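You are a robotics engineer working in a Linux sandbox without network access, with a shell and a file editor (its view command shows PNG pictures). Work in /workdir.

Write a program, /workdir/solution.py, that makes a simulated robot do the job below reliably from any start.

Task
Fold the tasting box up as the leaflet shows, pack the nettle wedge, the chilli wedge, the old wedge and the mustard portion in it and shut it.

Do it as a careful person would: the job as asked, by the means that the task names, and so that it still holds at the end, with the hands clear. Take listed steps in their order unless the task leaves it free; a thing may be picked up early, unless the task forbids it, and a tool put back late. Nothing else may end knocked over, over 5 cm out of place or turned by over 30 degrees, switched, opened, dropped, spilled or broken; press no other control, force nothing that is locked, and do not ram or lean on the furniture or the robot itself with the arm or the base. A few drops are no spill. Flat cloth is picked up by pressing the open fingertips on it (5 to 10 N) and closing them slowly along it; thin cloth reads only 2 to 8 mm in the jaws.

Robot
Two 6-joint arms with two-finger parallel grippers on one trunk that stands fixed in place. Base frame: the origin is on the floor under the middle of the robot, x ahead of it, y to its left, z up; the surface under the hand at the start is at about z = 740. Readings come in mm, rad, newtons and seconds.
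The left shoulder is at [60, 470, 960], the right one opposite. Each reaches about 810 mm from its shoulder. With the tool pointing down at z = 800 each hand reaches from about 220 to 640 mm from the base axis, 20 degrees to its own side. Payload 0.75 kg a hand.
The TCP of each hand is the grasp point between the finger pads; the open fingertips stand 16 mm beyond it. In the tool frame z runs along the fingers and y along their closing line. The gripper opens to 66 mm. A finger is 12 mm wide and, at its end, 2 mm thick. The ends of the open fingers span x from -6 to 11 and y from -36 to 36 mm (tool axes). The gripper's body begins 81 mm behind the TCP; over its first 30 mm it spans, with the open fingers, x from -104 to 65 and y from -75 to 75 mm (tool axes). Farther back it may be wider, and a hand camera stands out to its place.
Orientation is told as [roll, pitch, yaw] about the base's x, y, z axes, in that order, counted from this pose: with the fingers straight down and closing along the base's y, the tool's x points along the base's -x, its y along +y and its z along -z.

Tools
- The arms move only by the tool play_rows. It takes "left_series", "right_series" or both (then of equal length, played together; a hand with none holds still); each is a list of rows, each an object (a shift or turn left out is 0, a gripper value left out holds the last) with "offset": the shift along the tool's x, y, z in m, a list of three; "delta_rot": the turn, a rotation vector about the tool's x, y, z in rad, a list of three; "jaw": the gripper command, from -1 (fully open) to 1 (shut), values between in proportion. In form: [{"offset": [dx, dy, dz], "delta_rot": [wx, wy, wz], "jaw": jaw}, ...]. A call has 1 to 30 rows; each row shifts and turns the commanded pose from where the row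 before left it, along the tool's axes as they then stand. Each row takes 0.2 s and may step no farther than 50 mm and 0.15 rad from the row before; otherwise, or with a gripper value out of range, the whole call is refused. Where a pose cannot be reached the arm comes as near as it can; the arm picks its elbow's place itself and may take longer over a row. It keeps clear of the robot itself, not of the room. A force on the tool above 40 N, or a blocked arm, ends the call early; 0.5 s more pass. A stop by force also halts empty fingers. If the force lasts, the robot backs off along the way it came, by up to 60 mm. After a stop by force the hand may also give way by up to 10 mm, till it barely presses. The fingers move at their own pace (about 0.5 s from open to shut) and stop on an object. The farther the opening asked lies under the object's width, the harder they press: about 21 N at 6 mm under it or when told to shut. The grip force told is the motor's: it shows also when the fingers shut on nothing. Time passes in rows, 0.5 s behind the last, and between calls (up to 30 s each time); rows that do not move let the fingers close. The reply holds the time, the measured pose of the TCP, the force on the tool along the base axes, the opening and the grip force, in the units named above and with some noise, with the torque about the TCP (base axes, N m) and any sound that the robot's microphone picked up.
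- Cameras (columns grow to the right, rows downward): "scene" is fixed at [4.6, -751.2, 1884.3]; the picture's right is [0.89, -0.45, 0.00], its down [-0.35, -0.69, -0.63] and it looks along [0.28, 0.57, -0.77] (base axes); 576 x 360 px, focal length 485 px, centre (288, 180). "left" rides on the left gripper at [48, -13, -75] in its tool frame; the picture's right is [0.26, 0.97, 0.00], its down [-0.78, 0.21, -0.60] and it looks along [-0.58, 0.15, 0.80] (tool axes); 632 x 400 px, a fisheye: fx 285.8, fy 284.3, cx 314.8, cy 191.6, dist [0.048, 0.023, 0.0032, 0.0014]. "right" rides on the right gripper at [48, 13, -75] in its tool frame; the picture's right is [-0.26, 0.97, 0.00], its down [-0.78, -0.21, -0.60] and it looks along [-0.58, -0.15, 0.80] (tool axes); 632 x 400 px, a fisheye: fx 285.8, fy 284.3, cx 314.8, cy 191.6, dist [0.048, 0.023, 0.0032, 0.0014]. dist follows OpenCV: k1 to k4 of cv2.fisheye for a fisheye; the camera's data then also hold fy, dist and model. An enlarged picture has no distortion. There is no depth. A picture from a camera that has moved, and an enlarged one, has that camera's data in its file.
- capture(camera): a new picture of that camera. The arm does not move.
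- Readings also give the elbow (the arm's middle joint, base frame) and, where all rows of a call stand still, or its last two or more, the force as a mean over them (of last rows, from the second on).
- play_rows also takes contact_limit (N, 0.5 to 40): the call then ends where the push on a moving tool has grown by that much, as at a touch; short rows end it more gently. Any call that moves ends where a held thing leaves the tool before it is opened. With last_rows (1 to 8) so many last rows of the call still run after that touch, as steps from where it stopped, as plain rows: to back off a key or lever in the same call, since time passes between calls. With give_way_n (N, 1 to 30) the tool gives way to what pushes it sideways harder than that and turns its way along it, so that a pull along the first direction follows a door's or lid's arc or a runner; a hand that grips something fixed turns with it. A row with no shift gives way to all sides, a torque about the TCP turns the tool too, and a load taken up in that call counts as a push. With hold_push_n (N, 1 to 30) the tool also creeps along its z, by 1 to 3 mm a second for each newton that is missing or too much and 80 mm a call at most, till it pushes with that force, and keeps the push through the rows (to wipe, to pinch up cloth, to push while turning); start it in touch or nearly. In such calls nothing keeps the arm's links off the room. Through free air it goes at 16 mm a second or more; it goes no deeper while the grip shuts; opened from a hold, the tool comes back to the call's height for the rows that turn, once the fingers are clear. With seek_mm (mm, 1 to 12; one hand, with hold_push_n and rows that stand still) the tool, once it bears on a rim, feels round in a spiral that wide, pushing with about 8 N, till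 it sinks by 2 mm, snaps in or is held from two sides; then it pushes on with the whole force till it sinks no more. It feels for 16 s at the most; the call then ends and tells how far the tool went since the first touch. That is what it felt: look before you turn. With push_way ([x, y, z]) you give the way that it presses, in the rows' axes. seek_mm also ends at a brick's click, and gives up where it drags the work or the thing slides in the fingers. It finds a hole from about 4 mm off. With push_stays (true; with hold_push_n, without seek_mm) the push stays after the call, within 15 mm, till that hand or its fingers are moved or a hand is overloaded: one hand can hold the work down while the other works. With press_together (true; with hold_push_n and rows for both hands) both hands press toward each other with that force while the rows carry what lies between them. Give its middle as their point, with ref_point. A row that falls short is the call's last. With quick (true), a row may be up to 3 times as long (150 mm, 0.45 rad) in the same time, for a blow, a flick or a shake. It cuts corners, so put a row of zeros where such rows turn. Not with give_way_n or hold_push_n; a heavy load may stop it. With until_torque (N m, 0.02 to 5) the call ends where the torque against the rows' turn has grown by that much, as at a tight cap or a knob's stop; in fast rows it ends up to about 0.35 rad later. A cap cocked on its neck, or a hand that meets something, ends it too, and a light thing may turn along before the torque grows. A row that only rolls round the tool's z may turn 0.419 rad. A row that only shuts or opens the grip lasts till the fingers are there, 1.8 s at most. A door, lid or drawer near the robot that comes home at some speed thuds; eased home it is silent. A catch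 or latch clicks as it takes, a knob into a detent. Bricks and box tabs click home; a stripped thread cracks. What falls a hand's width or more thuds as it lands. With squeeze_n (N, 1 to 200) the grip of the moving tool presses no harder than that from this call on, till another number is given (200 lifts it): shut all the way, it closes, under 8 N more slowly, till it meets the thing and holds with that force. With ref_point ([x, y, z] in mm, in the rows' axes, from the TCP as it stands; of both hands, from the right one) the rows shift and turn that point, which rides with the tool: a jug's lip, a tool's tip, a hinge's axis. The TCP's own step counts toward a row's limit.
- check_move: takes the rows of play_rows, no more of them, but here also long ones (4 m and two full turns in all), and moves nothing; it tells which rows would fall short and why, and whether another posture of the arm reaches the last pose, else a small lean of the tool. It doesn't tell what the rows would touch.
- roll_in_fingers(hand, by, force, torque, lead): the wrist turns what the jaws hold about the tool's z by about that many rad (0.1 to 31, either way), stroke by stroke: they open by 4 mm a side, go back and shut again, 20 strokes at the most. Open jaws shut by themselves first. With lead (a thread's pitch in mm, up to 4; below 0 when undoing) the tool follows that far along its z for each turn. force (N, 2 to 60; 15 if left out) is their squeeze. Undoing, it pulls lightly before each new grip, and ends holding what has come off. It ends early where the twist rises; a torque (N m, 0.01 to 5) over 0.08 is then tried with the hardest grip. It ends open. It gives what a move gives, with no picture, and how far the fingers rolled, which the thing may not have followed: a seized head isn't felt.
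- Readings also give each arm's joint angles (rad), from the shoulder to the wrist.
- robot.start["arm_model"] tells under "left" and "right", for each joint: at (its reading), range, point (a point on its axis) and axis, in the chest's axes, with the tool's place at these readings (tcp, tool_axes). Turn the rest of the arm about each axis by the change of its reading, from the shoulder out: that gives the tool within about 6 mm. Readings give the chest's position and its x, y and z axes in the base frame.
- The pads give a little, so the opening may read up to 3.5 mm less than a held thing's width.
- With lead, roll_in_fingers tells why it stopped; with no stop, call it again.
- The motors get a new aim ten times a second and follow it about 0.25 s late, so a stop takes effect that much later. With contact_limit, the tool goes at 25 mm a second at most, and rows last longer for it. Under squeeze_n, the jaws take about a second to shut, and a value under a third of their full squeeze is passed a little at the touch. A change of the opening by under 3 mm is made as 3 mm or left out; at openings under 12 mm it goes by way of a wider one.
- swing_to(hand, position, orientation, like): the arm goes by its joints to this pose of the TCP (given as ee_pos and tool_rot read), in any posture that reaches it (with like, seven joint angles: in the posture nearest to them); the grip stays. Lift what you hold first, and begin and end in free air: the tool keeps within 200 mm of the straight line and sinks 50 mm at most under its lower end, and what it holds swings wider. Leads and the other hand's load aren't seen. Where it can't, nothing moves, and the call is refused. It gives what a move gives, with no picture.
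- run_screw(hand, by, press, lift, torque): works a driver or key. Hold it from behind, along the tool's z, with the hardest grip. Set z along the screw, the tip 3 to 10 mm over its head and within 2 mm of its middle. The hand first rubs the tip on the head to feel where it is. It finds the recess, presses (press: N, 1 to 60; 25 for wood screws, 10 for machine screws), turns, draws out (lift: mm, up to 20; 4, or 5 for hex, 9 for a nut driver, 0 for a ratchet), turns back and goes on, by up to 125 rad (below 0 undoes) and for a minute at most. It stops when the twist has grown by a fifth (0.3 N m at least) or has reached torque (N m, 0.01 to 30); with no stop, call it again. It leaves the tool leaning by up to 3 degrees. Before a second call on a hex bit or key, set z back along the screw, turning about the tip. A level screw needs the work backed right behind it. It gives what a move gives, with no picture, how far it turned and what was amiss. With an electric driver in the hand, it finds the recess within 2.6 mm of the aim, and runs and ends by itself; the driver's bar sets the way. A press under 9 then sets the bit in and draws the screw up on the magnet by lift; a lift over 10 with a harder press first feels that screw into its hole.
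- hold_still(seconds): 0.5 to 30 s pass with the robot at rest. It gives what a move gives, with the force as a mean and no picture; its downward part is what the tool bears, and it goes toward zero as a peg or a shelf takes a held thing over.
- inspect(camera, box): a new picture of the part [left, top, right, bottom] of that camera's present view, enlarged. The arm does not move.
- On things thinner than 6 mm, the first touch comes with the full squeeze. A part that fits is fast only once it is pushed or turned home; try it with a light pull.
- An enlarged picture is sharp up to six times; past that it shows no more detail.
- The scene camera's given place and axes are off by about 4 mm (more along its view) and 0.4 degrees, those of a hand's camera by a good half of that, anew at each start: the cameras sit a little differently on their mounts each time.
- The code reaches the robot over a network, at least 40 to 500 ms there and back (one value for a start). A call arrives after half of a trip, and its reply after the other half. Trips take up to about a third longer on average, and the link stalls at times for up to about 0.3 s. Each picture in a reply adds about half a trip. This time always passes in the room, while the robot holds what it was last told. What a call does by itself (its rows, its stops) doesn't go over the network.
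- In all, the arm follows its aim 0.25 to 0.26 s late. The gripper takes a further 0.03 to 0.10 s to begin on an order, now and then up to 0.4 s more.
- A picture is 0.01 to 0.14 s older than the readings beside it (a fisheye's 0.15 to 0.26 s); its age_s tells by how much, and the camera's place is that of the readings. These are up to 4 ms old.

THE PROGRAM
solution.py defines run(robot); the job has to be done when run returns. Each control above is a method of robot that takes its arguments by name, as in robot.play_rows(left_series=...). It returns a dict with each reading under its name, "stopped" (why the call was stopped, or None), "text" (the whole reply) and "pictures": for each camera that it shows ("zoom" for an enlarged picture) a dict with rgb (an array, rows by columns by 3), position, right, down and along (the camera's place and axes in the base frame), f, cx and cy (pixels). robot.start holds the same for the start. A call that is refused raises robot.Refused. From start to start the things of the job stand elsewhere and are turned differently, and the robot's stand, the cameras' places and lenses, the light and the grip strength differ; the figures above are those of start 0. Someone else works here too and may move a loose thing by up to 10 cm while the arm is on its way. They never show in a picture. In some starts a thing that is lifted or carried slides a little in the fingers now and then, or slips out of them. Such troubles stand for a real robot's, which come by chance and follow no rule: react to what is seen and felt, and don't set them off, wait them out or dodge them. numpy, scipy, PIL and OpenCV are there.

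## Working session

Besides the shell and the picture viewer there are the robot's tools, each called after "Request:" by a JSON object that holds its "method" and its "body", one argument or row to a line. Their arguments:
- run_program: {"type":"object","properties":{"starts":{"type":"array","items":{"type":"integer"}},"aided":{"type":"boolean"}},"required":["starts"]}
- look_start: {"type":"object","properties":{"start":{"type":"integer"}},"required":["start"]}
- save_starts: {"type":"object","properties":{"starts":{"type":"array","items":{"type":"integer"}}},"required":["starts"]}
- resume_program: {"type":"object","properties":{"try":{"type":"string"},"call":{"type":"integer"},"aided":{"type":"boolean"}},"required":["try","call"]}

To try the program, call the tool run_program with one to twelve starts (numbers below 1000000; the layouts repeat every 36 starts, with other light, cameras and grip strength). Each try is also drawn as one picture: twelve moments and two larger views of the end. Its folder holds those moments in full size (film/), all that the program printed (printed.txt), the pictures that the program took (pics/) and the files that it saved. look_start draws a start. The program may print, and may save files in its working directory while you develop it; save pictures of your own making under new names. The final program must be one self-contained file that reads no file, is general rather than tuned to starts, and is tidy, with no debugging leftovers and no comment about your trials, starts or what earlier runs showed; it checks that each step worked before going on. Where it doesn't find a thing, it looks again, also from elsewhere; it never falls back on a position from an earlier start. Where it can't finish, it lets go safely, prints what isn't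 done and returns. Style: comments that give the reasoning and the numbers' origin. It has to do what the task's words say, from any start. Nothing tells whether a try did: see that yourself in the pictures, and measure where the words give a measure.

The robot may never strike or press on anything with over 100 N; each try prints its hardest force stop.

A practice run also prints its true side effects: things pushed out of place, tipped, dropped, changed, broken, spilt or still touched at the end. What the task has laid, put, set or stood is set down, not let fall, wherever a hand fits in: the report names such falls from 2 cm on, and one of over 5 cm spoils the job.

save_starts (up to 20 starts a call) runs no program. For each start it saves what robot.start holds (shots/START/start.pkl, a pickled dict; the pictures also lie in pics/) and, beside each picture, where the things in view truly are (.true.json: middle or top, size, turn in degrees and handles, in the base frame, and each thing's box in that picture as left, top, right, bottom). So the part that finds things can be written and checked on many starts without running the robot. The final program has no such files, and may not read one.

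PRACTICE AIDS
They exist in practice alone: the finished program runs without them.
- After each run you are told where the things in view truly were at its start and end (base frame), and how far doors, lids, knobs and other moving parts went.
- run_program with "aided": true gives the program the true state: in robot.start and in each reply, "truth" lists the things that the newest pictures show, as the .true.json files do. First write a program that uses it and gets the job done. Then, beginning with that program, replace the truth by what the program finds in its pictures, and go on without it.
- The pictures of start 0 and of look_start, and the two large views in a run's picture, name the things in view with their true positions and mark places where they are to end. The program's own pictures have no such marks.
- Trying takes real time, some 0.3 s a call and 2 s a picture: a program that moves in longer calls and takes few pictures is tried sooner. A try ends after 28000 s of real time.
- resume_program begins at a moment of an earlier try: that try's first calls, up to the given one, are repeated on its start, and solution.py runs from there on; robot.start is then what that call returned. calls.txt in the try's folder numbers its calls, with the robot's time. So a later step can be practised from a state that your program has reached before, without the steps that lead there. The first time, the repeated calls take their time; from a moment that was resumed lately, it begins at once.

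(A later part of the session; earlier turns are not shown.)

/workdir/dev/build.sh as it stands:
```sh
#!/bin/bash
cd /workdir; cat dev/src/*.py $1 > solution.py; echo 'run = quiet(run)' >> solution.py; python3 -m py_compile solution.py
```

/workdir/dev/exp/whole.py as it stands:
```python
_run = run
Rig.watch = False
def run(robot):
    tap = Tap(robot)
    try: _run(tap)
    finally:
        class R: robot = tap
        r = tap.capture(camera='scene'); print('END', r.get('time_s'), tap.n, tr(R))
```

Request:
{"method": "resume_program", "body": {
  "try": "087_start53",
  "call": 841,
  "aided": true
}}

```text
start 53: the program ran to its end; ended at 1874 s after 65 calls; force stops 0; side effects: none; picture: runs/091_start53/film.png
truly, at the start (base frame, mm): tasting box middle [441.0, 60.0, 741.0], turned 156.0 degrees; nettle wedge middle [576.0, 305.0, 752.0], turned -167.0 degrees; tasting box inside top [440.0, 59.0, 743.0], turned 156.0 degrees; chilli wedge middle [359.0, 374.0, 752.0], turned -44.0 degrees; old wedge middle [469.0, -383.0, 752.0], turned 156.0 degrees; mustard portion middle [621.0, -387.0, 752.0], turned 162.0 degrees; tasting box right lid wing middle [242.0, -119.0, 741.0], turned to 0.0 degrees (shut 90.0, open 0.0); tasting box right back ear middle [283.0, -3.0, 741.0], turned to 0.0 degrees (shut 90.0, open 0.0); tasting box lid middle [342.0, -160.0, 741.0], turned to 0.0 degrees (shut 90.0, open 0.0); tasting box right side middle [333.0, 108.0, 741.0], turned to 0.0 degrees (shut 90.0, open 0.0); tasting box back wall middle [390.0, -52.0, 741.0], turned to -0.0 degrees (shut 90.0, open 0.0); tasting box lid flap middle [295.0, -264.0, 741.0], turned to 0.0 degrees (shut 90.0, open 0.0); tasting box right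 front ear middle [383.0, 220.0, 741.0], turned to -0.0 degrees (shut 90.0, open 0.0); tasting box left lid wing middle [439.0, -207.0, 741.0], turned to 0.0 degrees (shut 90.0, open 0.0); tasting box left back ear middle [498.0, -100.0, 741.0], turned to 0.0 degrees (shut 90.0, open 0.0); tasting box front wall middle [491.0, 173.0, 741.0], turned to -0.0 degrees (shut 90.0, open 0.0)
truly, at the end (base frame, mm): tasting box wall top middle [392.0, 107.0, 795.0], turned to 85.3 degrees (shut 90.0, open 0.0); tasting box lid middle [391.0, 6.0, 795.0], turned to 91.8 degrees (shut 90.0, open 0.0); tasting box lid flap middle [392.0, 98.0, 774.0], turned to 87.9 degrees (shut 90.0, open 0.0); tasting box inner wall middle [392.0, 103.0, 769.0], turned to 93.9 degrees (shut 90.0, open 0.0); tasting box front wall middle [392.0, 110.0, 768.0], turned to 89.5 degrees (shut 90.0, open 0.0); tasting box back wall middle [390.0, -85.0, 768.0], turned to 87.6 degrees (shut 90.0, open 0.0); tasting box right lid wing middle [305.0, 11.0, 775.0], turned to 92.2 degrees (shut 90.0, open 0.0); tasting box right side middle [299.0, 14.0, 768.0], turned to 89.5 degrees (shut 90.0, open 0.0); tasting box left side middle [482.0, 12.0, 768.0], turned to 89.9 degrees (shut 90.0, open 0.0)
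truly, parts that move: tasting box right lid wing turns from 90 (shut) to 0 (open) degrees: 0 at the start, 0 to 92.3 on the way, 92.2 at the end; tasting box right back ear turns from 90 (shut) to 0 (open) degrees: 0 at the start, 0 to 91.7 on the way, 89.6 at the end; tasting box lid turns from 90 (shut) to 0 (open) degrees: 0 at the start, -1.4 to 92.1 on the way, 91.8 at the end; tasting box right side turns from 90 (shut) to 0 (open) degrees: 0 at the start, 0 to 89.5 on the way, 89.5 at the end; tasting box back wall turns from 90 (shut) to 0 (open) degrees: -0 at the start, -0 to 90.5 on the way, 87.6 at the end; tasting box lid flap turns from 90 (shut) to 0 (open) degrees: 0 at the start, 0 to 109.7 on the way, 87.9 at the end; tasting box right front ear turns from 90 (shut) to 0 (open) degrees: -0 at the start, -0 to -0 on the way, -0 at the end; tasting box left lid wing turns from 90 (shut) to 0 (open) degrees: 0 at the start, 0 to 91.5 on the way, 91.5 at the end
DONE box [391.0, 13.0, 741.0] -1 t0 nS=90 fS=90? nBE=90 fBE=90 FW=90 WT=85 IW=94 BW=88 LID=92 nW=92 fW=92? FL=88
```

```bash
cd /workdir; cat $(ls -d runs/*_start53 | tail -1)/log.txt | cut -c1-200
```

```text
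   !! call 846 {'r.fbase-flap': -2, 'r.rail-flap': 5}
  lid 55 L [99.5 45.9] [1.5 1.6] R [-49.6  91.3] [-97.8  46.2] [-3.6 -1. ] box [389.0, 7.0] 0 FL=67 LID=52 BW=90
  felt 50 f3 L [ 66.8 160.4] [4.  1.7] R [-50.6  93.8] [-98.5  48.7] [-2.5 -0.6] box [388.0, 12.0] 0 FL=73 LID=49 BW=90
  felt 54 f4 L [ 68.1 150.7] [-0.5  3.7] R [-50.2  89.5] [-98.5  44.6] [-4.8  3.6] box [386.0, 15.0] 0 FL=75 LID=54 BW=90
  felt 58 f4 L [ 73.5 137.9] [-0.6  3.1] R [-48.2  85.3] [-98.5  42.6] [-5.8  2.6] box [386.0, 19.0] 0 FL=77 LID=58 BW=90
  felt 63 f3 L [ 77.3 121.6] [0.8 3.5] R [-45.8  81. ] [-98.5  41.3] [-5.3  2. ] box [387.0, 21.0] 0 FL=87 LID=63 BW=90
  felt 67 f3 L [ 79.1 104.3] [2.1 3.4] R [-43.7  77.3] [-98.5  40.6] [-7.2  3.3] box [388.0, 22.0] 0 FL=100 LID=68 BW=90
  felt 71 f3 L [79.8 89.4] [2.8 2.4] R [-42.3  74.2] [-98.5  39.6] [-8.8  5.8] box [388.0, 22.0] 0 FL=106 LID=71 BW=90
  felt 74 f3 L [80.6 80.5] [1.  3.7] R [-41.4  71.6] [-98.5  38.6] [-6.8  3.9] box [389.0, 23.0] 0 FL=108 LID=74 BW=90
  felt 77 f4 L [82. 72.] [1.3 2.6] R [-40.7  68.6] [-98.5  36.6] [-8.5  7.4] box [389.0, 23.0] 0 FL=108 LID=76 BW=90
  felt 80 f4 L [83.2 61. ] [1.8 2.1] R [-40.3  65.1] [-98.6  34.3] [-7.   5.8] box [389.0, 23.0] 0 FL=107 LID=80 BW=90
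  left off L [146.3 113. ] [-2.  -2.7] R [-39.9  64.7] [-98.2  33.9] [-6.   5.1] box [389.0, 24.0] 0 FL=96 LID=80 BW=90
  FAKE off L [146.9 113.5] [-2.4 -4. ] R [-69.5 127.3] [-127.7   96.2] [ 4.6 -1.9] box [389.0, 24.0] 0 FL=73 LID=56 BW=67
SEE 868 [389.8  24.8   0.1] n332 fS=91(90) fBE=97(92) nS=92(89) nBE=96(88) FW=88(90) fW=92(92) nW=95(92) FL=72(73) BW=50(51) LID=49(47) box [389.0, 24.0, 741.0] 0 t0 nS
SEE 877 [390.2   2.8   0.4] n337 fS=90(90) fBE=97(92) nS=92(89) nBE=97(88) FW=81(90) fW=92(92) nW=95(92) FL=72(73) BW=49(50) LID=48(47) box [389.0, 2.0, 741.0] 0 t0 nS=
   !! call 882 {'r.fbase-lid': -10, 'r.rail-lid': -11}
  lid 55 L [100.2  45.4] [1.8 2.1] R [-48.7  87. ] [-97.2  42.3] [-2.  -3.3] box [389.0, 3.0] 0 FL=73 LID=56 BW=90
  felt 53 f3 L [ 73.6 146.6] [4.3 2.5] R [-50.   90.1] [-98.5  45.3] [-1.1 -2.5] box [389.0, 6.0] 0 FL=73 LID=56 BW=88
  felt 57 f5 L [ 72.  139.4] [0.2 3.6] R [-48.3  86.8] [-98.5  43.9] [-7.5  4.3] box [388.0, 8.0] 0 FL=79 LID=59 BW=88
  felt 62 f5 L [ 76.1 125.2] [1.1 4.3] R [-46.3  82.5] [-98.5  42.1] [-6.  5.] box [389.0, 10.0] 0 FL=85 LID=63 BW=90
  felt 67 f4 L [ 78.9 109.4] [2.1 3.3] R [-44.2  78. ] [-98.5  40.4] [-8.6  4.5] box [389.0, 10.0] 0 FL=95 LID=67 BW=90
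  felt 71 f3 L [80.9 91. ] [2.7 2.6] R [-42.3  73.9] [-98.5  39.3] [-9.5  5.9] box [389.0, 10.0] 0 FL=103 LID=71 BW=90
  felt 75 f3 L [80.6 77.9] [1.6 2.5] R [-41.2  70.4] [-98.5  37.7] [-7.  4.] box [390.0, 11.0] 0 FL=109 LID=76 BW=90
  felt 77 f3 L [80.8 66.7] [0.6 2.9] R [-40.5  68. ] [-98.5  36.5] [-7.5  4.3] box [390.0, 11.0] 0 FL=110 LID=77 BW=90
  felt 80 f4 L [82.  60.1] [1.4 1.5] R [-40.   65.5] [-98.5  34.9] [-8.4  6.6] box [391.0, 12.0] 0 FL=110 LID=80 BW=90
  left off L [144.  111.5] [-2.1 -3.7] R [-39.5  65. ] [-98.   34.4] [-7.4  5.6] box [391.0, 13.0] 0 FL=96 LID=80 BW=90
  down 6 L [144.2 111.5] [-3.1 -3.7] R [-39.5  54.7] [-98.5  25.1] [-3.8  4.7] box [391.0, 13.0] 0 FL=89 LID=91 BW=90
  down 8 L [144.3 111.6] [-2.5 -2.9] R [-39.6  53.3] [-98.7  24. ] [-1.   3.7] box [391.0, 13.0] 0 FL=88 LID=92 BW=90
  held L [144.7 112.3] [-1.8 -2.9] R [-39.5  53.1] [-98.6  23.8] [-2.7  4.8] box [391.0, 13.0] 0 FL=88 LID=92 BW=90
  off L [144.9 112.4] [-1.4 -2.9] R [-67.4 117.7] [-126.4   88.1] [ 4.5 -1.8] box [391.0, 13.0] 0 FL=88 LID=92 BW=88
SEE 905 [392.6  13.   -0.6] n399 fS=91(90) fBE=97(90) nS=92(90) nBE=97(90) FW=87(90) fW=88(92) nW=92(92) FL=72(88) BW=88(88) LID=89(92) box [391.0, 13.0, 741.0] -1 t0 n
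DONE box [391.0, 13.0, 741.0] -1 t0 nS=90 fS=90? nBE=90 fBE=90 FW=90 WT=85 IW=94 BW=88 LID=92 nW=92 fW=92? FL=88
```

```bash
cd /workdir
rm -rf dev/old/src_092; cp -r dev/src dev/old/src_092; dev/build.sh dev/exp/whole.py
```

```text
(no output)
```

Request:
{"method": "run_program", "body": {
  "starts": [48,56,58,63,64,65,66,67,68,70,71,69],
  "aided": true
}}

```text
start 48: the program ran to its end; ended at 1811 s after 942 calls; force stops 0; side effects: none; picture: runs/092_start48/film.png
truly, at the start (base frame, mm): tasting box middle [476.0, 30.0, 741.0], turned -176.0 degrees; nettle wedge middle [631.0, 374.0, 752.0], turned 144.0 degrees; tasting box inside top [476.0, 28.0, 743.0], turned -176.0 degrees; chilli wedge middle [477.0, 384.0, 752.0], turned 13.0 degrees; old wedge middle [637.0, -422.0, 752.0], turned 125.0 degrees; mustard portion middle [459.0, -405.0, 752.0], turned -174.0 degrees; tasting box right back ear middle [367.0, -101.0, 741.0], turned to 0.0 degrees (shut 90.0, open 0.0); tasting box inner wall middle [462.0, 212.0, 741.0], turned to -0.0 degrees (shut 90.0, open 0.0); tasting box wall top middle [464.0, 182.0, 741.0], turned to -0.0 degrees (shut 90.0, open 0.0); tasting box front wall middle [466.0, 153.0, 741.0], turned to -0.0 degrees (shut 90.0, open 0.0); tasting box right lid wing middle [386.0, -222.0, 741.0], turned to 0.0 degrees (shut 90.0, open 0.0); tasting box right front ear middle [349.0, 143.0, 741.0], turned to -0.0 degrees (shut 90.0, open 0.0); tasting box right side middle [358.0, 21.0, 741.0], turned to 0.0 degrees (shut 90.0, open 0.0); tasting box back wall middle [485.0, -93.0, 741.0], turned to -0.0 degrees (shut 90.0, open 0.0); tasting box lid middle [494.0, -211.0, 741.0], turned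 to 0.0 degrees (shut 90.0, open 0.0); tasting box left front ear middle [584.0, 161.0, 741.0], turned to -0.0 degrees (shut 90.0, open 0.0)
truly, at the end (base frame, mm): tasting box middle [398.0, 18.0, 741.0], turned -179.0 degrees; tasting box inside top [398.0, 17.0, 743.0], turned -179.0 degrees; old wedge middle [363.0, -18.0, 755.0], turned -135.0 degrees; mustard portion middle [416.0, -24.0, 755.0], turned -173.0 degrees; tasting box wall top middle [396.0, 112.0, 795.0], turned to 89.1 degrees (shut 90.0, open 0.0); tasting box front wall middle [396.0, 115.0, 768.0], turned to 89.5 degrees (shut 90.0, open 0.0); tasting box lid flap middle [397.0, 104.0, 774.0], turned to 88.2 degrees (shut 90.0, open 0.0); tasting box right back ear middle [337.0, -75.0, 768.0], turned to 90.6 degrees (shut 90.0, open 0.0); tasting box back wall middle [399.0, -79.0, 768.0], turned to 88.0 degrees (shut 90.0, open 0.0); tasting box left back ear middle [461.0, -72.0, 768.0], turned to 93.5 degrees (shut 90.0, open 0.0); tasting box lid middle [398.0, 12.0, 795.0], turned to 91.6 degrees (shut 90.0, open 0.0); tasting box right lid wing middle [311.0, 14.0, 774.0], turned to 91.6 degrees (shut 90.0, open 0.0); tasting box right side middle [306.0, 17.0, 768.0], turned to 89.9 degrees (shut 90.0, open 0.0)
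truly, parts that move: tasting box right back ear turns from 90 (shut) to 0 (open) degrees: 0 at the start, -50.4 to 154.1 on the way, 90.6 at the end; tasting box inner wall turns from 90 (shut) to 0 (open) degrees: -0 at the start, -0.1 to 100.2 on the way, 90.1 at the end; tasting box wall top turns from 90 (shut) to 0 (open) degrees: -0 at the start, -0 to 97.6 on the way, 89.1 at the end; tasting box front wall turns from 90 (shut) to 0 (open) degrees: -0 at the start, -0 to 90.5 on the way, 89.5 at the end; tasting box right lid wing turns from 90 (shut) to 0 (open) degrees: 0 at the start, 0 to 154.7 on the way, 91.6 at the end; tasting box right front ear turns from 90 (shut) to 0 (open) degrees: -0 at the start, -50.5 to 153.2 on the way, 89.6 at the end; tasting box right side turns from 90 (shut) to 0 (open) degrees: 0 at the start, 0 to 152.5 on the way, 89.9 at the end; tasting box back wall turns from 90 (shut) to 0 (open) degrees: -0 at the start, -0.4 to 90.5 on the way, 88 at the end
CHECKPOINT shut call 940
The box is folded, packed and shut.
END None 942 box [398.0, 18.0, 741.0] 1 t0 nS=90 fS=90? nFE=90? fFE=90? nBE=91 fBE=94 FW=90 WT=89 IW=90 BW=88 LID=92 nW=92 fW=92? FL=88

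start 56: the program ran to its end; ended at 2008 s after 1058 calls; force stops 0; side effects: none; picture: runs/092_start56/film.png
truly, at the start (base frame, mm): tasting box middle [452.0, 59.0, 741.0], turned -175.0 degrees; nettle wedge middle [487.0, 437.0, 752.0], turned -114.0 degrees; tasting box inside top [452.0, 57.0, 743.0], turned -175.0 degrees; chilli wedge middle [728.0, 390.0, 752.0], turned 87.0 degrees; old wedge middle [590.0, -376.0, 752.0], turned 6.0 degrees; mustard portion middle [294.0, -316.0, 752.0], turned 75.0 degrees; tasting box right lid wing middle [366.0, -195.0, 741.0], turned to 0.0 degrees (shut 90.0, open 0.0); tasting box right back ear middle [345.0, -74.0, 741.0], turned to 0.0 degrees (shut 90.0, open 0.0); tasting box lid middle [473.0, -182.0, 741.0], turned to 0.0 degrees (shut 90.0, open 0.0); tasting box right front ear middle [324.0, 171.0, 741.0], turned to -0.0 degrees (shut 90.0, open 0.0); tasting box back wall middle [463.0, -64.0, 741.0], turned to -0.0 degrees (shut 90.0, open 0.0); tasting box right side middle [334.0, 48.0, 741.0], turned to 0.0 degrees (shut 90.0, open 0.0); tasting box lid flap middle [483.0, -295.0, 741.0], turned to 0.0 degrees (shut 90.0, open 0.0); tasting box front wall middle [441.0, 182.0, 741.0], turned to -0.0 degrees (shut 90.0, open 0.0); tasting box wall top middle [438.0, 211.0, 741.0], turned to -0.0 degrees (shut 90.0, open 0.0); tasting box inner wall middle [436.0, 241.0, 741.0], turned to -0.0 degrees (shut 90.0, open 0.0)
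truly, at the end (base frame, mm): tasting box middle [395.0, 4.0, 741.0], turned -179.0 degrees; tasting box inside top [395.0, 2.0, 743.0], turned -179.0 degrees; mustard portion middle [351.0, -38.0, 755.0], turned 79.0 degrees; tasting box wall top middle [393.0, 97.0, 795.0], turned to 87.9 degrees (shut 90.0, open 0.0); tasting box front wall middle [392.0, 101.0, 768.0], turned to 89.5 degrees (shut 90.0, open 0.0); tasting box right back ear middle [334.0, -90.0, 768.0], turned to 90.8 degrees (shut 90.0, open 0.0); tasting box back wall middle [397.0, -94.0, 768.0], turned to 88.0 degrees (shut 90.0, open 0.0); tasting box inner wall middle [393.0, 93.0, 769.0], turned to 91.3 degrees (shut 90.0, open 0.0); tasting box lid flap middle [393.0, 89.0, 767.0], turned to 86.1 degrees (shut 90.0, open 0.0); tasting box left back ear middle [459.0, -87.0, 768.0], turned to 91.8 degrees (shut 90.0, open 0.0); tasting box lid middle [395.0, -3.0, 792.0], turned to 93.7 degrees (shut 90.0, open 0.0); tasting box right lid wing middle [308.0, -2.0, 771.0], turned to 91.9 degrees (shut 90.0, open 0.0)
truly, parts that move: tasting box right lid wing turns from 90 (shut) to 0 (open) degrees: 0 at the start, 0 to 155.7 on the way, 91.9 at the end; tasting box right back ear turns from 90 (shut) to 0 (open) degrees: 0 at the start, -47.8 to 154.4 on the way, 90.8 at the end; tasting box lid turns from 90 (shut) to 0 (open) degrees: 0 at the start, -1.1 to 93.9 on the way, 93.7 at the end; tasting box right front ear turns from 90 (shut) to 0 (open) degrees: -0 at the start, -47.9 to 153.3 on the way, 89.6 at the end; tasting box back wall turns from 90 (shut) to 0 (open) degrees: -0 at the start, -0.1 to 90.5 on the way, 88 at the end; tasting box right side turns from 90 (shut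) to 0 (open) degrees: 0 at the start, 0 to 151.7 on the way, 89.6 at the end; tasting box lid flap turns from 90 (shut) to 0 (open) degrees: 0 at the start, 0 to 120.9 on the way, 86.1 at the end; tasting box front wall turns from 90 (shut) to 0 (open) degrees: -0 at the start, -0 to 90.5 on the way, 89.5 at the end
CHECKPOINT shut call 1056
The box is folded, packed and shut.
END None 1058 box [395.0, 4.0, 741.0] 1 t0 nS=90? fS=90? nFE=90? fFE=90? nBE=91 fBE=92 FW=90 WT=88 IW=91 BW=88 LID=94 nW=92 fW=92? FL=86

start 58: the program ran to its end; ended at 1996 s after 924 calls; force stops 0; side effects: none; picture: runs/092_start58/film.png
truly, at the start (base frame, mm): tasting box middle [475.0, -7.0, 741.0], turned -164.0 degrees; nettle wedge middle [528.0, 422.0, 752.0], turned -173.0 degrees; tasting box inside top [475.0, -8.0, 743.0], turned -164.0 degrees; chilli wedge middle [402.0, 361.0, 752.0], turned 80.0 degrees; old wedge middle [619.0, -556.0, 752.0], turned 26.0 degrees; mustard portion middle [504.0, -433.0, 752.0], turned 155.0 degrees; tasting box right back ear middle [395.0, -157.0, 741.0], turned to 0.0 degrees (shut 90.0, open 0.0); tasting box right front ear middle [328.0, 78.0, 741.0], turned to -0.0 degrees (shut 90.0, open 0.0); tasting box right lid wing middle [439.0, -272.0, 741.0], turned to 0.0 degrees (shut 90.0, open 0.0); tasting box wall top middle [433.0, 140.0, 741.0], turned to -0.0 degrees (shut 90.0, open 0.0); tasting box inner wall middle [424.0, 169.0, 741.0], turned to -0.0 degrees (shut 90.0, open 0.0); tasting box front wall middle [441.0, 112.0, 741.0], turned to -0.0 degrees (shut 90.0, open 0.0); tasting box right side middle [361.0, -39.0, 741.0], turned to 0.0 degrees (shut 90.0, open 0.0); tasting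 box back wall middle [509.0, -125.0, 741.0], turned to -0.0 degrees (shut 90.0, open 0.0); tasting box lid middle [542.0, -239.0, 741.0], turned to 0.0 degrees (shut 90.0, open 0.0); tasting box left front ear middle [554.0, 144.0, 741.0], turned to -0.0 degrees (shut 90.0, open 0.0)
truly, at the end (base frame, mm): tasting box middle [389.0, 13.0, 741.0], turned -178.0 degrees; tasting box inside top [389.0, 11.0, 743.0], turned -178.0 degrees; mustard portion middle [347.0, -35.0, 755.0], turned 154.0 degrees; tasting box wall top middle [387.0, 106.0, 795.0], turned to 86.6 degrees (shut 90.0, open 0.0); tasting box front wall middle [387.0, 109.0, 768.0], turned to 89.5 degrees (shut 90.0, open 0.0); tasting box inner wall middle [387.0, 102.0, 769.0], turned to 92.6 degrees (shut 90.0, open 0.0); tasting box lid flap middle [387.0, 98.0, 772.0], turned to 87.8 degrees (shut 90.0, open 0.0); tasting box right back ear middle [329.0, -81.0, 768.0], turned to 91.6 degrees (shut 90.0, open 0.0); tasting box back wall middle [392.0, -85.0, 768.0], turned to 88.0 degrees (shut 90.0, open 0.0); tasting box left back ear middle [454.0, -77.0, 768.0], turned to 93.3 degrees (shut 90.0, open 0.0); tasting box lid middle [389.0, 6.0, 794.0], turned to 92.0 degrees (shut 90.0, open 0.0); tasting box right lid wing middle [303.0, 7.0, 774.0], turned to 92.8 degrees (shut 90.0, open 0.0); tasting box right side middle [298.0, 10.0, 768.0], turned to 89.6 degrees (shut 90.0, open 0.0)
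truly, parts that move: tasting box right back ear turns from 90 (shut) to 0 (open) degrees: 0 at the start, -49.4 to 156.1 on the way, 91.6 at the end; tasting box right front ear turns from 90 (shut) to 0 (open) degrees: -0 at the start, -49.5 to 148.2 on the way, 89.6 at the end; tasting box right lid wing turns from 90 (shut) to 0 (open) degrees: 0 at the start, -0.5 to 158 on the way, 92.8 at the end; tasting box wall top turns from 90 (shut) to 0 (open) degrees: -0 at the start, -0.1 to 98.2 on the way, 86.6 at the end; tasting box inner wall turns from 90 (shut) to 0 (open) degrees: -0 at the start, -0 to 109.3 on the way, 92.6 at the end; tasting box front wall turns from 90 (shut) to 0 (open) degrees: -0 at the start, -0 to 90.5 on the way, 89.5 at the end; tasting box right side turns from 90 (shut) to 0 (open) degrees: 0 at the start, 0 to 152 on the way, 89.6 at the end; tasting box back wall turns from 90 (shut) to 0 (open) degrees: -0 at the start, -0.5 to 90.6 on the way, 88 at the end
CHECKPOINT shut call 922
The box is folded, packed and shut.
END None 924 box [389.0, 13.0, 741.0] 2 t0 nS=90 fS=90? nFE=90? fFE=90? nBE=92 fBE=93 FW=90 WT=87 IW=93 BW=88 LID=92 nW=93 fW=93? FL=88

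start 63: the program ran to its end; ended at 2321 s after 1072 calls; force stops 0; side effects: none; picture: runs/092_start63/film.png
truly, at the start (base frame, mm): tasting box middle [442.0, 58.0, 741.0], turned -172.0 degrees; nettle wedge middle [473.0, 410.0, 752.0], turned 52.0 degrees; tasting box inside top [443.0, 57.0, 743.0], turned -172.0 degrees; chilli wedge middle [343.0, 433.0, 752.0], turned -23.0 degrees; old wedge middle [393.0, -406.0, 752.0], turned -77.0 degrees; mustard portion middle [315.0, -362.0, 752.0], turned 91.0 degrees; tasting box right back ear middle [343.0, -80.0, 741.0], turned to 0.0 degrees (shut 90.0, open 0.0); tasting box right front ear middle [308.0, 163.0, 741.0], turned to -0.0 degrees (shut 90.0, open 0.0); tasting box right lid wing middle [370.0, -199.0, 741.0], turned to 0.0 degrees (shut 90.0, open 0.0); tasting box wall top middle [421.0, 210.0, 741.0], turned to -0.0 degrees (shut 90.0, open 0.0); tasting box front wall middle [425.0, 180.0, 741.0], turned to -0.0 degrees (shut 90.0, open 0.0); tasting box back wall middle [460.0, -64.0, 741.0], turned to -0.0 degrees (shut 90.0, open 0.0); tasting box inner wall middle [417.0, 239.0, 741.0], turned to -0.0 degrees (shut 90.0, open 0.0); tasting box right side middle [325.0, 42.0, 741.0], turned to 0.0 degrees (shut 90.0, open 0.0); tasting box lid middle [476.0, -181.0, 741.0], turned to 0.0 degrees (shut 90.0, open 0.0); tasting box lid flap middle [492.0, -293.0, 741.0], turned to 0.0 degrees (shut 90.0, open 0.0)
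truly, at the end (base frame, mm): tasting box middle [395.0, 10.0, 741.0], turned -180.0 degrees; nettle wedge middle [427.0, 42.0, 755.0], turned 41.0 degrees; tasting box inside top [395.0, 9.0, 743.0], turned -180.0 degrees; chilli wedge middle [361.0, 37.0, 755.0], turned 137.0 degrees; old wedge middle [431.0, -26.0, 755.0], turned -44.0 degrees; mustard portion middle [351.0, -38.0, 755.0], turned 94.0 degrees; tasting box lid middle [395.0, -87.0, 871.0], turned to 56.0 degrees (shut 90.0, open 0.0); tasting box right lid wing middle [309.0, -67.0, 867.0], turned to 91.0 degrees (shut 90.0, open 0.0); tasting box wall top middle [394.0, 104.0, 795.0], turned to 83.8 degrees (shut 90.0, open 0.0); tasting box lid flap middle [395.0, -41.0, 972.0], turned to 26.5 degrees (shut 90.0, open 0.0); tasting box front wall middle [394.0, 107.0, 768.0], turned to 89.5 degrees (shut 90.0, open 0.0); tasting box back wall middle [395.0, -102.0, 763.0], turned to 53.4 degrees (shut 90.0, open 0.0); tasting box inner wall middle [394.0, 100.0, 769.0], turned to 95.4 degrees (shut 90.0, open 0.0); tasting box right back ear middle [333.0, -84.0, 768.0], turned to 88.4 degrees (shut 90.0, open 0.0); tasting box left lid wing middle [482.0, -66.0, 867.0], turned to 90.6 degrees (shut 90.0, open 0.0); tasting box left back ear middle [457.0, -83.0, 768.0], turned to 89.7 degrees (shut 90.0, open 0.0)
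truly, parts that move: tasting box right back ear turns from 90 (shut) to 0 (open) degrees: 0 at the start, -46.4 to 154.5 on the way, 88.4 at the end; tasting box right front ear turns from 90 (shut) to 0 (open) degrees: -0 at the start, -46.5 to 148.7 on the way, 89.6 at the end; tasting box right lid wing turns from 90 (shut) to 0 (open) degrees: 0 at the start, 0 to 155.9 on the way, 91 at the end; tasting box wall top turns from 90 (shut) to 0 (open) degrees: -0 at the start, -1 to 97.9 on the way, 83.8 at the end; tasting box front wall turns from 90 (shut) to 0 (open) degrees: -0 at the start, -0 to 90.5 on the way, 89.5 at the end; tasting box back wall turns from 90 (shut) to 0 (open) degrees: -0 at the start, -0.3 to 90.7 on the way, 53.4 at the end; tasting box inner wall turns from 90 (shut) to 0 (open) degrees: -0 at the start, -0.9 to 109.7 on the way, 95.4 at the end; tasting box right side turns from 90 (shut) to 0 (open) degrees: 0 at the start, 0 to 151.2 on the way, 89.2 at the end

Not done: shut the lid (the lid would not stay shut).
END None 1072 box [395.0, 10.0, 741.0] 0 t0 nS=89? fS=90? nFE=90? fFE=90? nBE=88 fBE=90 FW=90 WT=84 IW=95 BW=53 LID=56 nW=91 fW=91 FL=26

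start 64: the program ran to its end; ended at 2168 s after 1065 calls; force stops 0; side effects: none; picture: runs/092_start64/film.png
truly, at the start (base frame, mm): tasting box middle [442.0, 73.0, 741.0], turned 165.0 degrees; nettle wedge middle [547.0, 342.0, 752.0], turned -67.0 degrees; tasting box inside top [442.0, 71.0, 743.0], turned 165.0 degrees; chilli wedge middle [399.0, 474.0, 752.0], turned -75.0 degrees; old wedge middle [570.0, -259.0, 752.0], turned 139.0 degrees; mustard portion middle [597.0, -463.0, 752.0], turned 82.0 degrees; tasting box lid middle [378.0, -160.0, 741.0], turned to 0.0 degrees (shut 90.0, open 0.0); tasting box left lid wing middle [481.0, -192.0, 741.0], turned to 0.0 degrees (shut 90.0, open 0.0); tasting box back wall middle [409.0, -46.0, 741.0], turned to -0.0 degrees (shut 90.0, open 0.0); tasting box right lid wing middle [273.0, -134.0, 741.0], turned to 0.0 degrees (shut 90.0, open 0.0); tasting box lid flap middle [347.0, -269.0, 741.0], turned to 0.0 degrees (shut 90.0, open 0.0); tasting box left back ear middle [523.0, -77.0, 741.0], turned to 0.0 degrees (shut 90.0, open 0.0); tasting box right back ear middle [296.0, -14.0, 741.0], turned to 0.0 degrees (shut 90.0, open 0.0); tasting box right side middle [328.0, 104.0, 741.0], turned to 0.0 degrees (shut 90.0, open 0.0); tasting box right front ear middle [361.0, 223.0, 741.0], turned to -0.0 degrees (shut 90.0, open 0.0); tasting box front wall middle [475.0, 192.0, 741.0], turned to -0.0 degrees (shut 90.0, open 0.0)
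truly, at the end (base frame, mm): tasting box middle [402.0, 11.0, 741.0], turned 178.0 degrees; nettle wedge middle [436.0, 40.0, 755.0], turned 43.0 degrees; tasting box inside top [402.0, 9.0, 743.0], turned 178.0 degrees; chilli wedge middle [368.0, 42.0, 755.0], turned 133.0 degrees; old wedge middle [436.0, -29.0, 755.0], turned -46.0 degrees; mustard portion middle [358.0, -34.0, 755.0], turned 80.0 degrees; tasting box lid middle [398.0, -97.0, 871.0], turned to 53.9 degrees (shut 90.0, open 0.0); tasting box lid flap middle [399.0, -62.0, 977.0], turned to 24.7 degrees (shut 90.0, open 0.0); tasting box wall top middle [406.0, 105.0, 795.0], turned to 88.2 degrees (shut 90.0, open 0.0); tasting box right lid wing middle [312.0, -73.0, 869.0], turned to 89.9 degrees (shut 90.0, open 0.0); tasting box front wall middle [406.0, 108.0, 768.0], turned to 89.5 degrees (shut 90.0, open 0.0); tasting box inner wall middle [406.0, 101.0, 769.0], turned to 91.1 degrees (shut 90.0, open 0.0); tasting box left lid wing middle [486.0, -80.0, 869.0], turned to 89.4 degrees (shut 90.0, open 0.0); tasting box back wall middle [398.0, -103.0, 762.0], turned to 50.0 degrees (shut 90.0, open 0.0); tasting box right back ear middle [336.0, -80.0, 768.0], turned to 88.4 degrees (shut 90.0, open 0.0); tasting box left back ear middle [461.0, -85.0, 768.0], turned to 89.6 degrees (shut 90.0, open 0.0)
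truly, parts that move: tasting box lid turns from 90 (shut) to 0 (open) degrees: 0 at the start, -1.2 to 90.1 on the way, 53.9 at the end; tasting box left lid wing turns from 90 (shut) to 0 (open) degrees: 0 at the start, 0 to 157.7 on the way, 89.4 at the end; tasting box back wall turns from 90 (shut) to 0 (open) degrees: -0 at the start, -0.4 to 90.6 on the way, 50 at the end; tasting box right lid wing turns from 90 (shut) to 0 (open) degrees: 0 at the start, 0 to 156.4 on the way, 89.9 at the end; tasting box lid flap turns from 90 (shut) to 0 (open) degrees: 0 at the start, 0 to 123.9 on the way, 24.7 at the end; tasting box left back ear turns from 90 (shut) to 0 (open) degrees: 0 at the start, -48.4 to 161.9 on the way, 89.6 at the end; tasting box right back ear turns from 90 (shut) to 0 (open) degrees: 0 at the start, -44.1 to 155.2 on the way, 88.4 at the end; tasting box right side turns from 90 (shut) to 0 (open) degrees: 0 at the start, 0 to 150.7 on the way, 89.2 at the end

Not done: shut the lid (the lid would not stay shut).
END None 1065 box [402.0, 11.0, 741.0] -2 t0 nS=89? fS=90? nFE=90? fFE=90? nBE=88 fBE=90 FW=90 WT=88 IW=91 BW=50 LID=54 nW=90 fW=89 FL=25

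start 65: the program ran to its end; ended at 1937 s after 896 calls; force stops 0; side effects: none; picture: runs/092_start65/film.png
truly, at the start (base frame, mm): tasting box middle [384.0, 142.0, 741.0], turned -169.0 degrees; nettle wedge middle [661.0, 315.0, 752.0], turned 61.0 degrees; tasting box inside top [384.0, 140.0, 743.0], turned -169.0 degrees; chilli wedge middle [322.0, 460.0, 752.0], turned -44.0 degrees; old wedge middle [563.0, -493.0, 752.0], turned 117.0 degrees; mustard portion middle [290.0, -351.0, 752.0], turned 29.0 degrees; tasting box right lid wing middle [327.0, -120.0, 741.0], turned to 0.0 degrees (shut 90.0, open 0.0); tasting box lid middle [432.0, -95.0, 741.0], turned to 0.0 degrees (shut 90.0, open 0.0); tasting box right back ear middle [293.0, -2.0, 741.0], turned to 0.0 degrees (shut 90.0, open 0.0); tasting box back wall middle [408.0, 21.0, 741.0], turned to -0.0 degrees (shut 90.0, open 0.0); tasting box lid flap middle [454.0, -206.0, 741.0], turned to 0.0 degrees (shut 90.0, open 0.0); tasting box front wall middle [359.0, 263.0, 741.0], turned to -0.0 degrees (shut 90.0, open 0.0); tasting box wall top middle [353.0, 292.0, 741.0], turned to -0.0 degrees (shut 90.0, open 0.0); tasting box inner wall middle [347.0, 321.0, 741.0], turned to -0.0 degrees (shut 90.0, open 0.0); tasting box left lid wing middle [538.0, -77.0, 741.0], turned to 0.0 degrees (shut 90.0, open 0.0); tasting box right front ear middle [244.0, 238.0, 741.0], turned to -0.0 degrees (shut 90.0, open 0.0)
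truly, at the end (base frame, mm): tasting box middle [395.0, 16.0, 741.0], turned -179.0 degrees; tasting box inside top [395.0, 14.0, 743.0], turned -179.0 degrees; mustard portion middle [353.0, -30.0, 755.0], turned 29.0 degrees; tasting box wall top middle [393.0, 109.0, 795.0], turned to 87.9 degrees (shut 90.0, open 0.0); tasting box front wall middle [393.0, 112.0, 768.0], turned to 89.5 degrees (shut 90.0, open 0.0); tasting box lid flap middle [393.0, 101.0, 774.0], turned to 88.0 degrees (shut 90.0, open 0.0); tasting box right back ear middle [334.0, -78.0, 768.0], turned to 91.1 degrees (shut 90.0, open 0.0); tasting box back wall middle [397.0, -82.0, 768.0], turned to 87.8 degrees (shut 90.0, open 0.0); tasting box lid middle [395.0, 9.0, 795.0], turned to 91.7 degrees (shut 90.0, open 0.0); tasting box right lid wing middle [309.0, 10.0, 775.0], turned to 93.1 degrees (shut 90.0, open 0.0); tasting box right side middle [303.0, 14.0, 768.0], turned to 89.5 degrees (shut 90.0, open 0.0)
truly, parts that move: tasting box right lid wing turns from 90 (shut) to 0 (open) degrees: 0 at the start, 0 to 156.2 on the way, 93.1 at the end; tasting box lid turns from 90 (shut) to 0 (open) degrees: 0 at the start, -1.2 to 91.8 on the way, 91.7 at the end; tasting box right back ear turns from 90 (shut) to 0 (open) degrees: 0 at the start, -54 to 155.4 on the way, 91.1 at the end; tasting box back wall turns from 90 (shut) to 0 (open) degrees: -0 at the start, -0.7 to 90.6 on the way, 87.8 at the end; tasting box lid flap turns from 90 (shut) to 0 (open) degrees: 0 at the start, 0 to 124.4 on the way, 88 at the end; tasting box front wall turns from 90 (shut) to 0 (open) degrees: -0 at the start, -0 to 90.5 on the way, 89.5 at the end; tasting box wall top turns from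 90 (shut) to 0 (open) degrees: -0 at the start, -0 to 98 on the way, 87.9 at the end; tasting box inner wall turns from 90 (shut) to 0 (open) degrees: -0 at the start, -1.6 to 109.2 on the way, 91.3 at the end
CHECKPOINT shut call 894
The box is folded, packed and shut.
END None 896 box [395.0, 16.0, 741.0] 1 t0 nS=90 fS=90? nFE=90? fFE=90? nBE=91 fBE=91? FW=90 WT=88 IW=91 BW=88 LID=92 nW=93 fW=92? FL=88

start 66: the program ran to its end; ended at 2164 s after 1002 calls; force stops 0; side effects: none; picture: runs/092_start66/film.png
truly, at the start (base frame, mm): tasting box middle [405.0, -7.0, 741.0], turned -160.0 degrees; nettle wedge middle [514.0, 294.0, 752.0], turned 116.0 degrees; tasting box inside top [405.0, -8.0, 743.0], turned -160.0 degrees; chilli wedge middle [323.0, 368.0, 752.0], turned -86.0 degrees; old wedge middle [503.0, -454.0, 752.0], turned 125.0 degrees; mustard portion middle [337.0, -445.0, 752.0], turned 21.0 degrees; tasting box front wall middle [362.0, 109.0, 741.0], turned to -0.0 degrees (shut 90.0, open 0.0); tasting box wall top middle [352.0, 137.0, 741.0], turned to -0.0 degrees (shut 90.0, open 0.0); tasting box inner wall middle [341.0, 164.0, 741.0], turned to -0.0 degrees (shut 90.0, open 0.0); tasting box right front ear middle [252.0, 67.0, 741.0], turned to -0.0 degrees (shut 90.0, open 0.0); tasting box right side middle [294.0, -48.0, 741.0], turned to 0.0 degrees (shut 90.0, open 0.0); tasting box right lid wing middle [388.0, -274.0, 741.0], turned to 0.0 degrees (shut 90.0, open 0.0); tasting box left front ear middle [473.0, 149.0, 741.0], turned to -0.0 degrees (shut 90.0, open 0.0); tasting box right back ear middle [337.0, -163.0, 741.0], turned to 0.0 degrees (shut 90.0, open 0.0); tasting box left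 side middle [516.0, 34.0, 741.0], turned to 0.0 degrees (shut 90.0, open 0.0); tasting box lid middle [488.0, -233.0, 741.0], turned to 0.0 degrees (shut 90.0, open 0.0)
truly, at the end (base frame, mm): tasting box middle [389.0, 5.0, 741.0], turned 180.0 degrees; tasting box inside top [389.0, 3.0, 743.0], turned 180.0 degrees; tasting box wall top middle [389.0, 98.0, 795.0], turned to 89.9 degrees (shut 90.0, open 0.0); tasting box front wall middle [389.0, 102.0, 768.0], turned to 89.5 degrees (shut 90.0, open 0.0); tasting box inner wall middle [389.0, 94.0, 768.0], turned to 89.3 degrees (shut 90.0, open 0.0); tasting box back wall middle [389.0, -93.0, 768.0], turned to 88.1 degrees (shut 90.0, open 0.0); tasting box right back ear middle [326.0, -87.0, 768.0], turned to 92.7 degrees (shut 90.0, open 0.0); tasting box lid flap middle [389.0, 90.0, 769.0], turned to 86.8 degrees (shut 90.0, open 0.0); tasting box lid middle [389.0, -2.0, 793.0], turned to 93.0 degrees (shut 90.0, open 0.0); ring weight middle [515.0, -732.0, 750.0], turned -90.0 degrees; tasting box right side middle [297.0, 5.0, 768.0], turned to 89.6 degrees (shut 90.0, open 0.0); tasting box right lid wing middle [302.0, 2.0, 772.0], turned to 91.0 degrees (shut 90.0, open 0.0)
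truly, parts that move: tasting box front wall turns from 90 (shut) to 0 (open) degrees: -0 at the start, -0 to 90.5 on the way, 89.5 at the end; tasting box wall top turns from 90 (shut) to 0 (open) degrees: -0 at the start, -0.2 to 98.1 on the way, 89.9 at the end; tasting box inner wall turns from 90 (shut) to 0 (open) degrees: -0 at the start, -1.5 to 98.9 on the way, 89.3 at the end; tasting box right front ear turns from 90 (shut) to 0 (open) degrees: -0 at the start, -56 to 151.1 on the way, 89.6 at the end; tasting box right side turns from 90 (shut) to 0 (open) degrees: 0 at the start, 0 to 154.2 on the way, 89.6 at the end; tasting box right lid wing turns from 90 (shut) to 0 (open) degrees: 0 at the start, 0 to 155.8 on the way, 91 at the end; tasting box left front ear turns from 90 (shut) to 0 (open) degrees: -0 at the start, -65 to 159.2 on the way, 89.6 at the end; tasting box right back ear turns from 90 (shut) to 0 (open) degrees: 0 at the start, -55.9 to 157.1 on the way, 92.7 at the end
CHECKPOINT shut call 1000
The box is folded, packed and shut.
END None 1002 box [389.0, 5.0, 741.0] 0 t0 nS=90 fS=90? nFE=90? fFE=90? nBE=93 fBE=93? FW=90 WT=90 IW=89 BW=88 LID=93 nW=91 fW=92? FL=87

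start 67: the program ran to its end; ended at 2038 s after 1001 calls; force stops 0; side effects: none; picture: runs/092_start67/film.png
truly, at the start (base frame, mm): tasting box middle [422.0, 140.0, 741.0], turned -178.0 degrees; nettle wedge middle [572.0, 450.0, 752.0], turned 12.0 degrees; tasting box inside top [422.0, 139.0, 743.0], turned -178.0 degrees; chilli wedge middle [445.0, 492.0, 752.0], turned -47.0 degrees; old wedge middle [317.0, -275.0, 752.0], turned -65.0 degrees; mustard portion middle [363.0, -468.0, 752.0], turned -114.0 degrees; tasting box right lid wing middle [324.0, -109.0, 741.0], turned to 0.0 degrees (shut 90.0, open 0.0); tasting box lid middle [431.0, -101.0, 741.0], turned to 0.0 degrees (shut 90.0, open 0.0); tasting box right back ear middle [309.0, 13.0, 741.0], turned to 0.0 degrees (shut 90.0, open 0.0); tasting box lid flap middle [436.0, -214.0, 741.0], turned to 0.0 degrees (shut 90.0, open 0.0); tasting box front wall middle [417.0, 263.0, 741.0], turned to -0.0 degrees (shut 90.0, open 0.0); tasting box right front ear middle [299.0, 258.0, 741.0], turned to -0.0 degrees (shut 90.0, open 0.0); tasting box back wall middle [427.0, 17.0, 741.0], turned to -0.0 degrees (shut 90.0, open 0.0); tasting box right side middle [304.0, 136.0, 741.0], turned to 0.0 degrees (shut 90.0, open 0.0); tasting box wall top middle [416.0, 293.0, 741.0], turned to -0.0 degrees (shut 90.0, open 0.0); tasting box inner wall middle [415.0, 323.0, 741.0], turned to -0.0 degrees (shut 90.0, open 0.0)
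truly, at the end (base frame, mm): tasting box middle [402.0, 6.0, 741.0], turned 179.0 degrees; nettle wedge middle [433.0, 34.0, 755.0], turned 44.0 degrees; tasting box inside top [402.0, 4.0, 743.0], turned 179.0 degrees; chilli wedge middle [369.0, 32.0, 755.0], turned 133.0 degrees; old wedge middle [366.0, -36.0, 755.0], turned -137.0 degrees; mustard portion middle [420.0, -43.0, 755.0], turned -118.0 degrees; tasting box lid middle [401.0, -93.0, 871.0], turned to 55.9 degrees (shut 90.0, open 0.0); tasting box right lid wing middle [314.0, -70.0, 867.0], turned to 89.6 degrees (shut 90.0, open 0.0); tasting box wall top middle [404.0, 99.0, 795.0], turned to 84.7 degrees (shut 90.0, open 0.0); tasting box lid flap middle [401.0, -47.0, 972.0], turned to 25.8 degrees (shut 90.0, open 0.0); tasting box front wall middle [404.0, 102.0, 768.0], turned to 89.5 degrees (shut 90.0, open 0.0); tasting box back wall middle [401.0, -107.0, 763.0], turned to 53.3 degrees (shut 90.0, open 0.0); tasting box inner wall middle [404.0, 95.0, 769.0], turned to 94.5 degrees (shut 90.0, open 0.0); tasting box right back ear middle [339.0, -87.0, 768.0], turned to 89.4 degrees (shut 90.0, open 0.0); tasting box left lid wing middle [488.0, -73.0, 867.0], turned to 90.1 degrees (shut 90.0, open 0.0); tasting box left back ear middle [463.0, -89.0, 768.0], turned to 88.7 degrees (shut 90.0, open 0.0)
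truly, parts that move: tasting box right lid wing turns from 90 (shut) to 0 (open) degrees: 0 at the start, 0 to 155.4 on the way, 89.6 at the end; tasting box lid turns from 90 (shut) to 0 (open) degrees: 0 at the start, -1.1 to 89 on the way, 55.9 at the end; tasting box right back ear turns from 90 (shut) to 0 (open) degrees: 0 at the start, -46.5 to 159.2 on the way, 89.4 at the end; tasting box lid flap turns from 90 (shut) to 0 (open) degrees: 0 at the start, 0 to 124.3 on the way, 25.8 at the end; tasting box front wall turns from 90 (shut) to 0 (open) degrees: -0 at the start, -0 to 90.5 on the way, 89.5 at the end; tasting box right front ear turns from 90 (shut) to 0 (open) degrees: -0 at the start, -46.5 to 151.5 on the way, 89.6 at the end; tasting box back wall turns from 90 (shut) to 0 (open) degrees: -0 at the start, -1 to 90.6 on the way, 53.3 at the end; tasting box right side turns from 90 (shut) to 0 (open) degrees: 0 at the start, 0 to 151.3 on the way, 90.1 at the end

Not done: shut the lid (the lid would not stay shut).
END None 1001 box [402.0, 6.0, 741.0] -1 t0 nS=90? fS=90? nFE=90? fFE=90? nBE=89 fBE=89 FW=90 WT=85 IW=94 BW=53 LID=56 nW=90 fW=90 FL=26

start 68: the program ran to its end; ended at 2292 s after 945 calls; force stops 0; side effects: none; picture: runs/092_start68/film.png
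truly, at the start (base frame, mm): tasting box middle [384.0, 146.0, 741.0], turned 162.0 degrees; nettle wedge middle [560.0, 416.0, 752.0], turned 114.0 degrees; tasting box inside top [383.0, 144.0, 743.0], turned 162.0 degrees; chilli wedge middle [331.0, 407.0, 752.0], turned 42.0 degrees; old wedge middle [394.0, -336.0, 752.0], turned -78.0 degrees; mustard portion middle [546.0, -282.0, 752.0], turned 40.0 degrees; tasting box front wall middle [421.0, 263.0, 741.0], turned to -0.0 degrees (shut 90.0, open 0.0); tasting box right side middle [271.0, 182.0, 741.0], turned to 0.0 degrees (shut 90.0, open 0.0); tasting box right front ear middle [309.0, 298.0, 741.0], turned to -0.0 degrees (shut 90.0, open 0.0); tasting box wall top middle [431.0, 291.0, 741.0], turned to -0.0 degrees (shut 90.0, open 0.0); tasting box inner wall middle [440.0, 319.0, 741.0], turned to -0.0 degrees (shut 90.0, open 0.0); tasting box lid middle [310.0, -84.0, 741.0], turned to 0.0 degrees (shut 90.0, open 0.0); tasting box left side middle [496.0, 109.0, 741.0], turned to 0.0 degrees (shut 90.0, open 0.0); tasting box right lid wing middle [206.0, -54.0, 741.0], turned to 0.0 degrees (shut 90.0, open 0.0); tasting box left front ear middle [534.0, 226.0, 741.0], turned to -0.0 degrees (shut 90.0, open 0.0); tasting box back wall middle [346.0, 28.0, 741.0], turned to -0.0 degrees (shut 90.0, open 0.0)
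truly, at the end (base frame, mm): tasting box middle [394.0, 3.0, 741.0], turned -179.0 degrees; tasting box inside top [394.0, 2.0, 743.0], turned -179.0 degrees; tasting box wall top middle [393.0, 97.0, 795.0], turned to 88.7 degrees (shut 90.0, open 0.0); tasting box front wall middle [393.0, 100.0, 768.0], turned to 89.5 degrees (shut 90.0, open 0.0); tasting box inner wall middle [393.0, 93.0, 769.0], turned to 90.6 degrees (shut 90.0, open 0.0); tasting box lid flap middle [393.0, 88.0, 770.0], turned to 86.7 degrees (shut 90.0, open 0.0); tasting box right back ear middle [332.0, -90.0, 768.0], turned to 90.5 degrees (shut 90.0, open 0.0); tasting box back wall middle [395.0, -94.0, 768.0], turned to 87.8 degrees (shut 90.0, open 0.0); tasting box left back ear middle [457.0, -90.0, 768.0], turned to 89.7 degrees (shut 90.0, open 0.0); tasting box lid middle [394.0, -4.0, 793.0], turned to 93.1 degrees (shut 90.0, open 0.0); tasting box right side middle [302.0, 2.0, 768.0], turned to 89.6 degrees (shut 90.0, open 0.0); tasting box right lid wing middle [308.0, -1.0, 772.0], turned to 92.4 degrees (shut 90.0, open 0.0)
truly, parts that move: tasting box front wall turns from 90 (shut) to 0 (open) degrees: -0 at the start, -0 to 90.5 on the way, 89.5 at the end; tasting box right side turns from 90 (shut) to 0 (open) degrees: 0 at the start, 0 to 150.9 on the way, 89.6 at the end; tasting box right front ear turns from 90 (shut) to 0 (open) degrees: -0 at the start, -44.5 to 149.5 on the way, 89.6 at the end; tasting box wall top turns from 90 (shut) to 0 (open) degrees: -0 at the start, -0.3 to 98.2 on the way, 88.7 at the end; tasting box inner wall turns from 90 (shut) to 0 (open) degrees: -0 at the start, -1.1 to 98.9 on the way, 90.6 at the end; tasting box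 lid turns from 90 (shut) to 0 (open) degrees: 0 at the start, -1.1 to 93.5 on the way, 93.1 at the end; tasting box left side turns from 90 (shut) to 0 (open) degrees: 0 at the start, 0 to 149.2 on the way, 89.8 at the end; tasting box right lid wing turns from 90 (shut) to 0 (open) degrees: 0 at the start, 0 to 155.2 on the way, 92.4 at the end
CHECKPOINT shut call 943
The box is folded, packed and shut.
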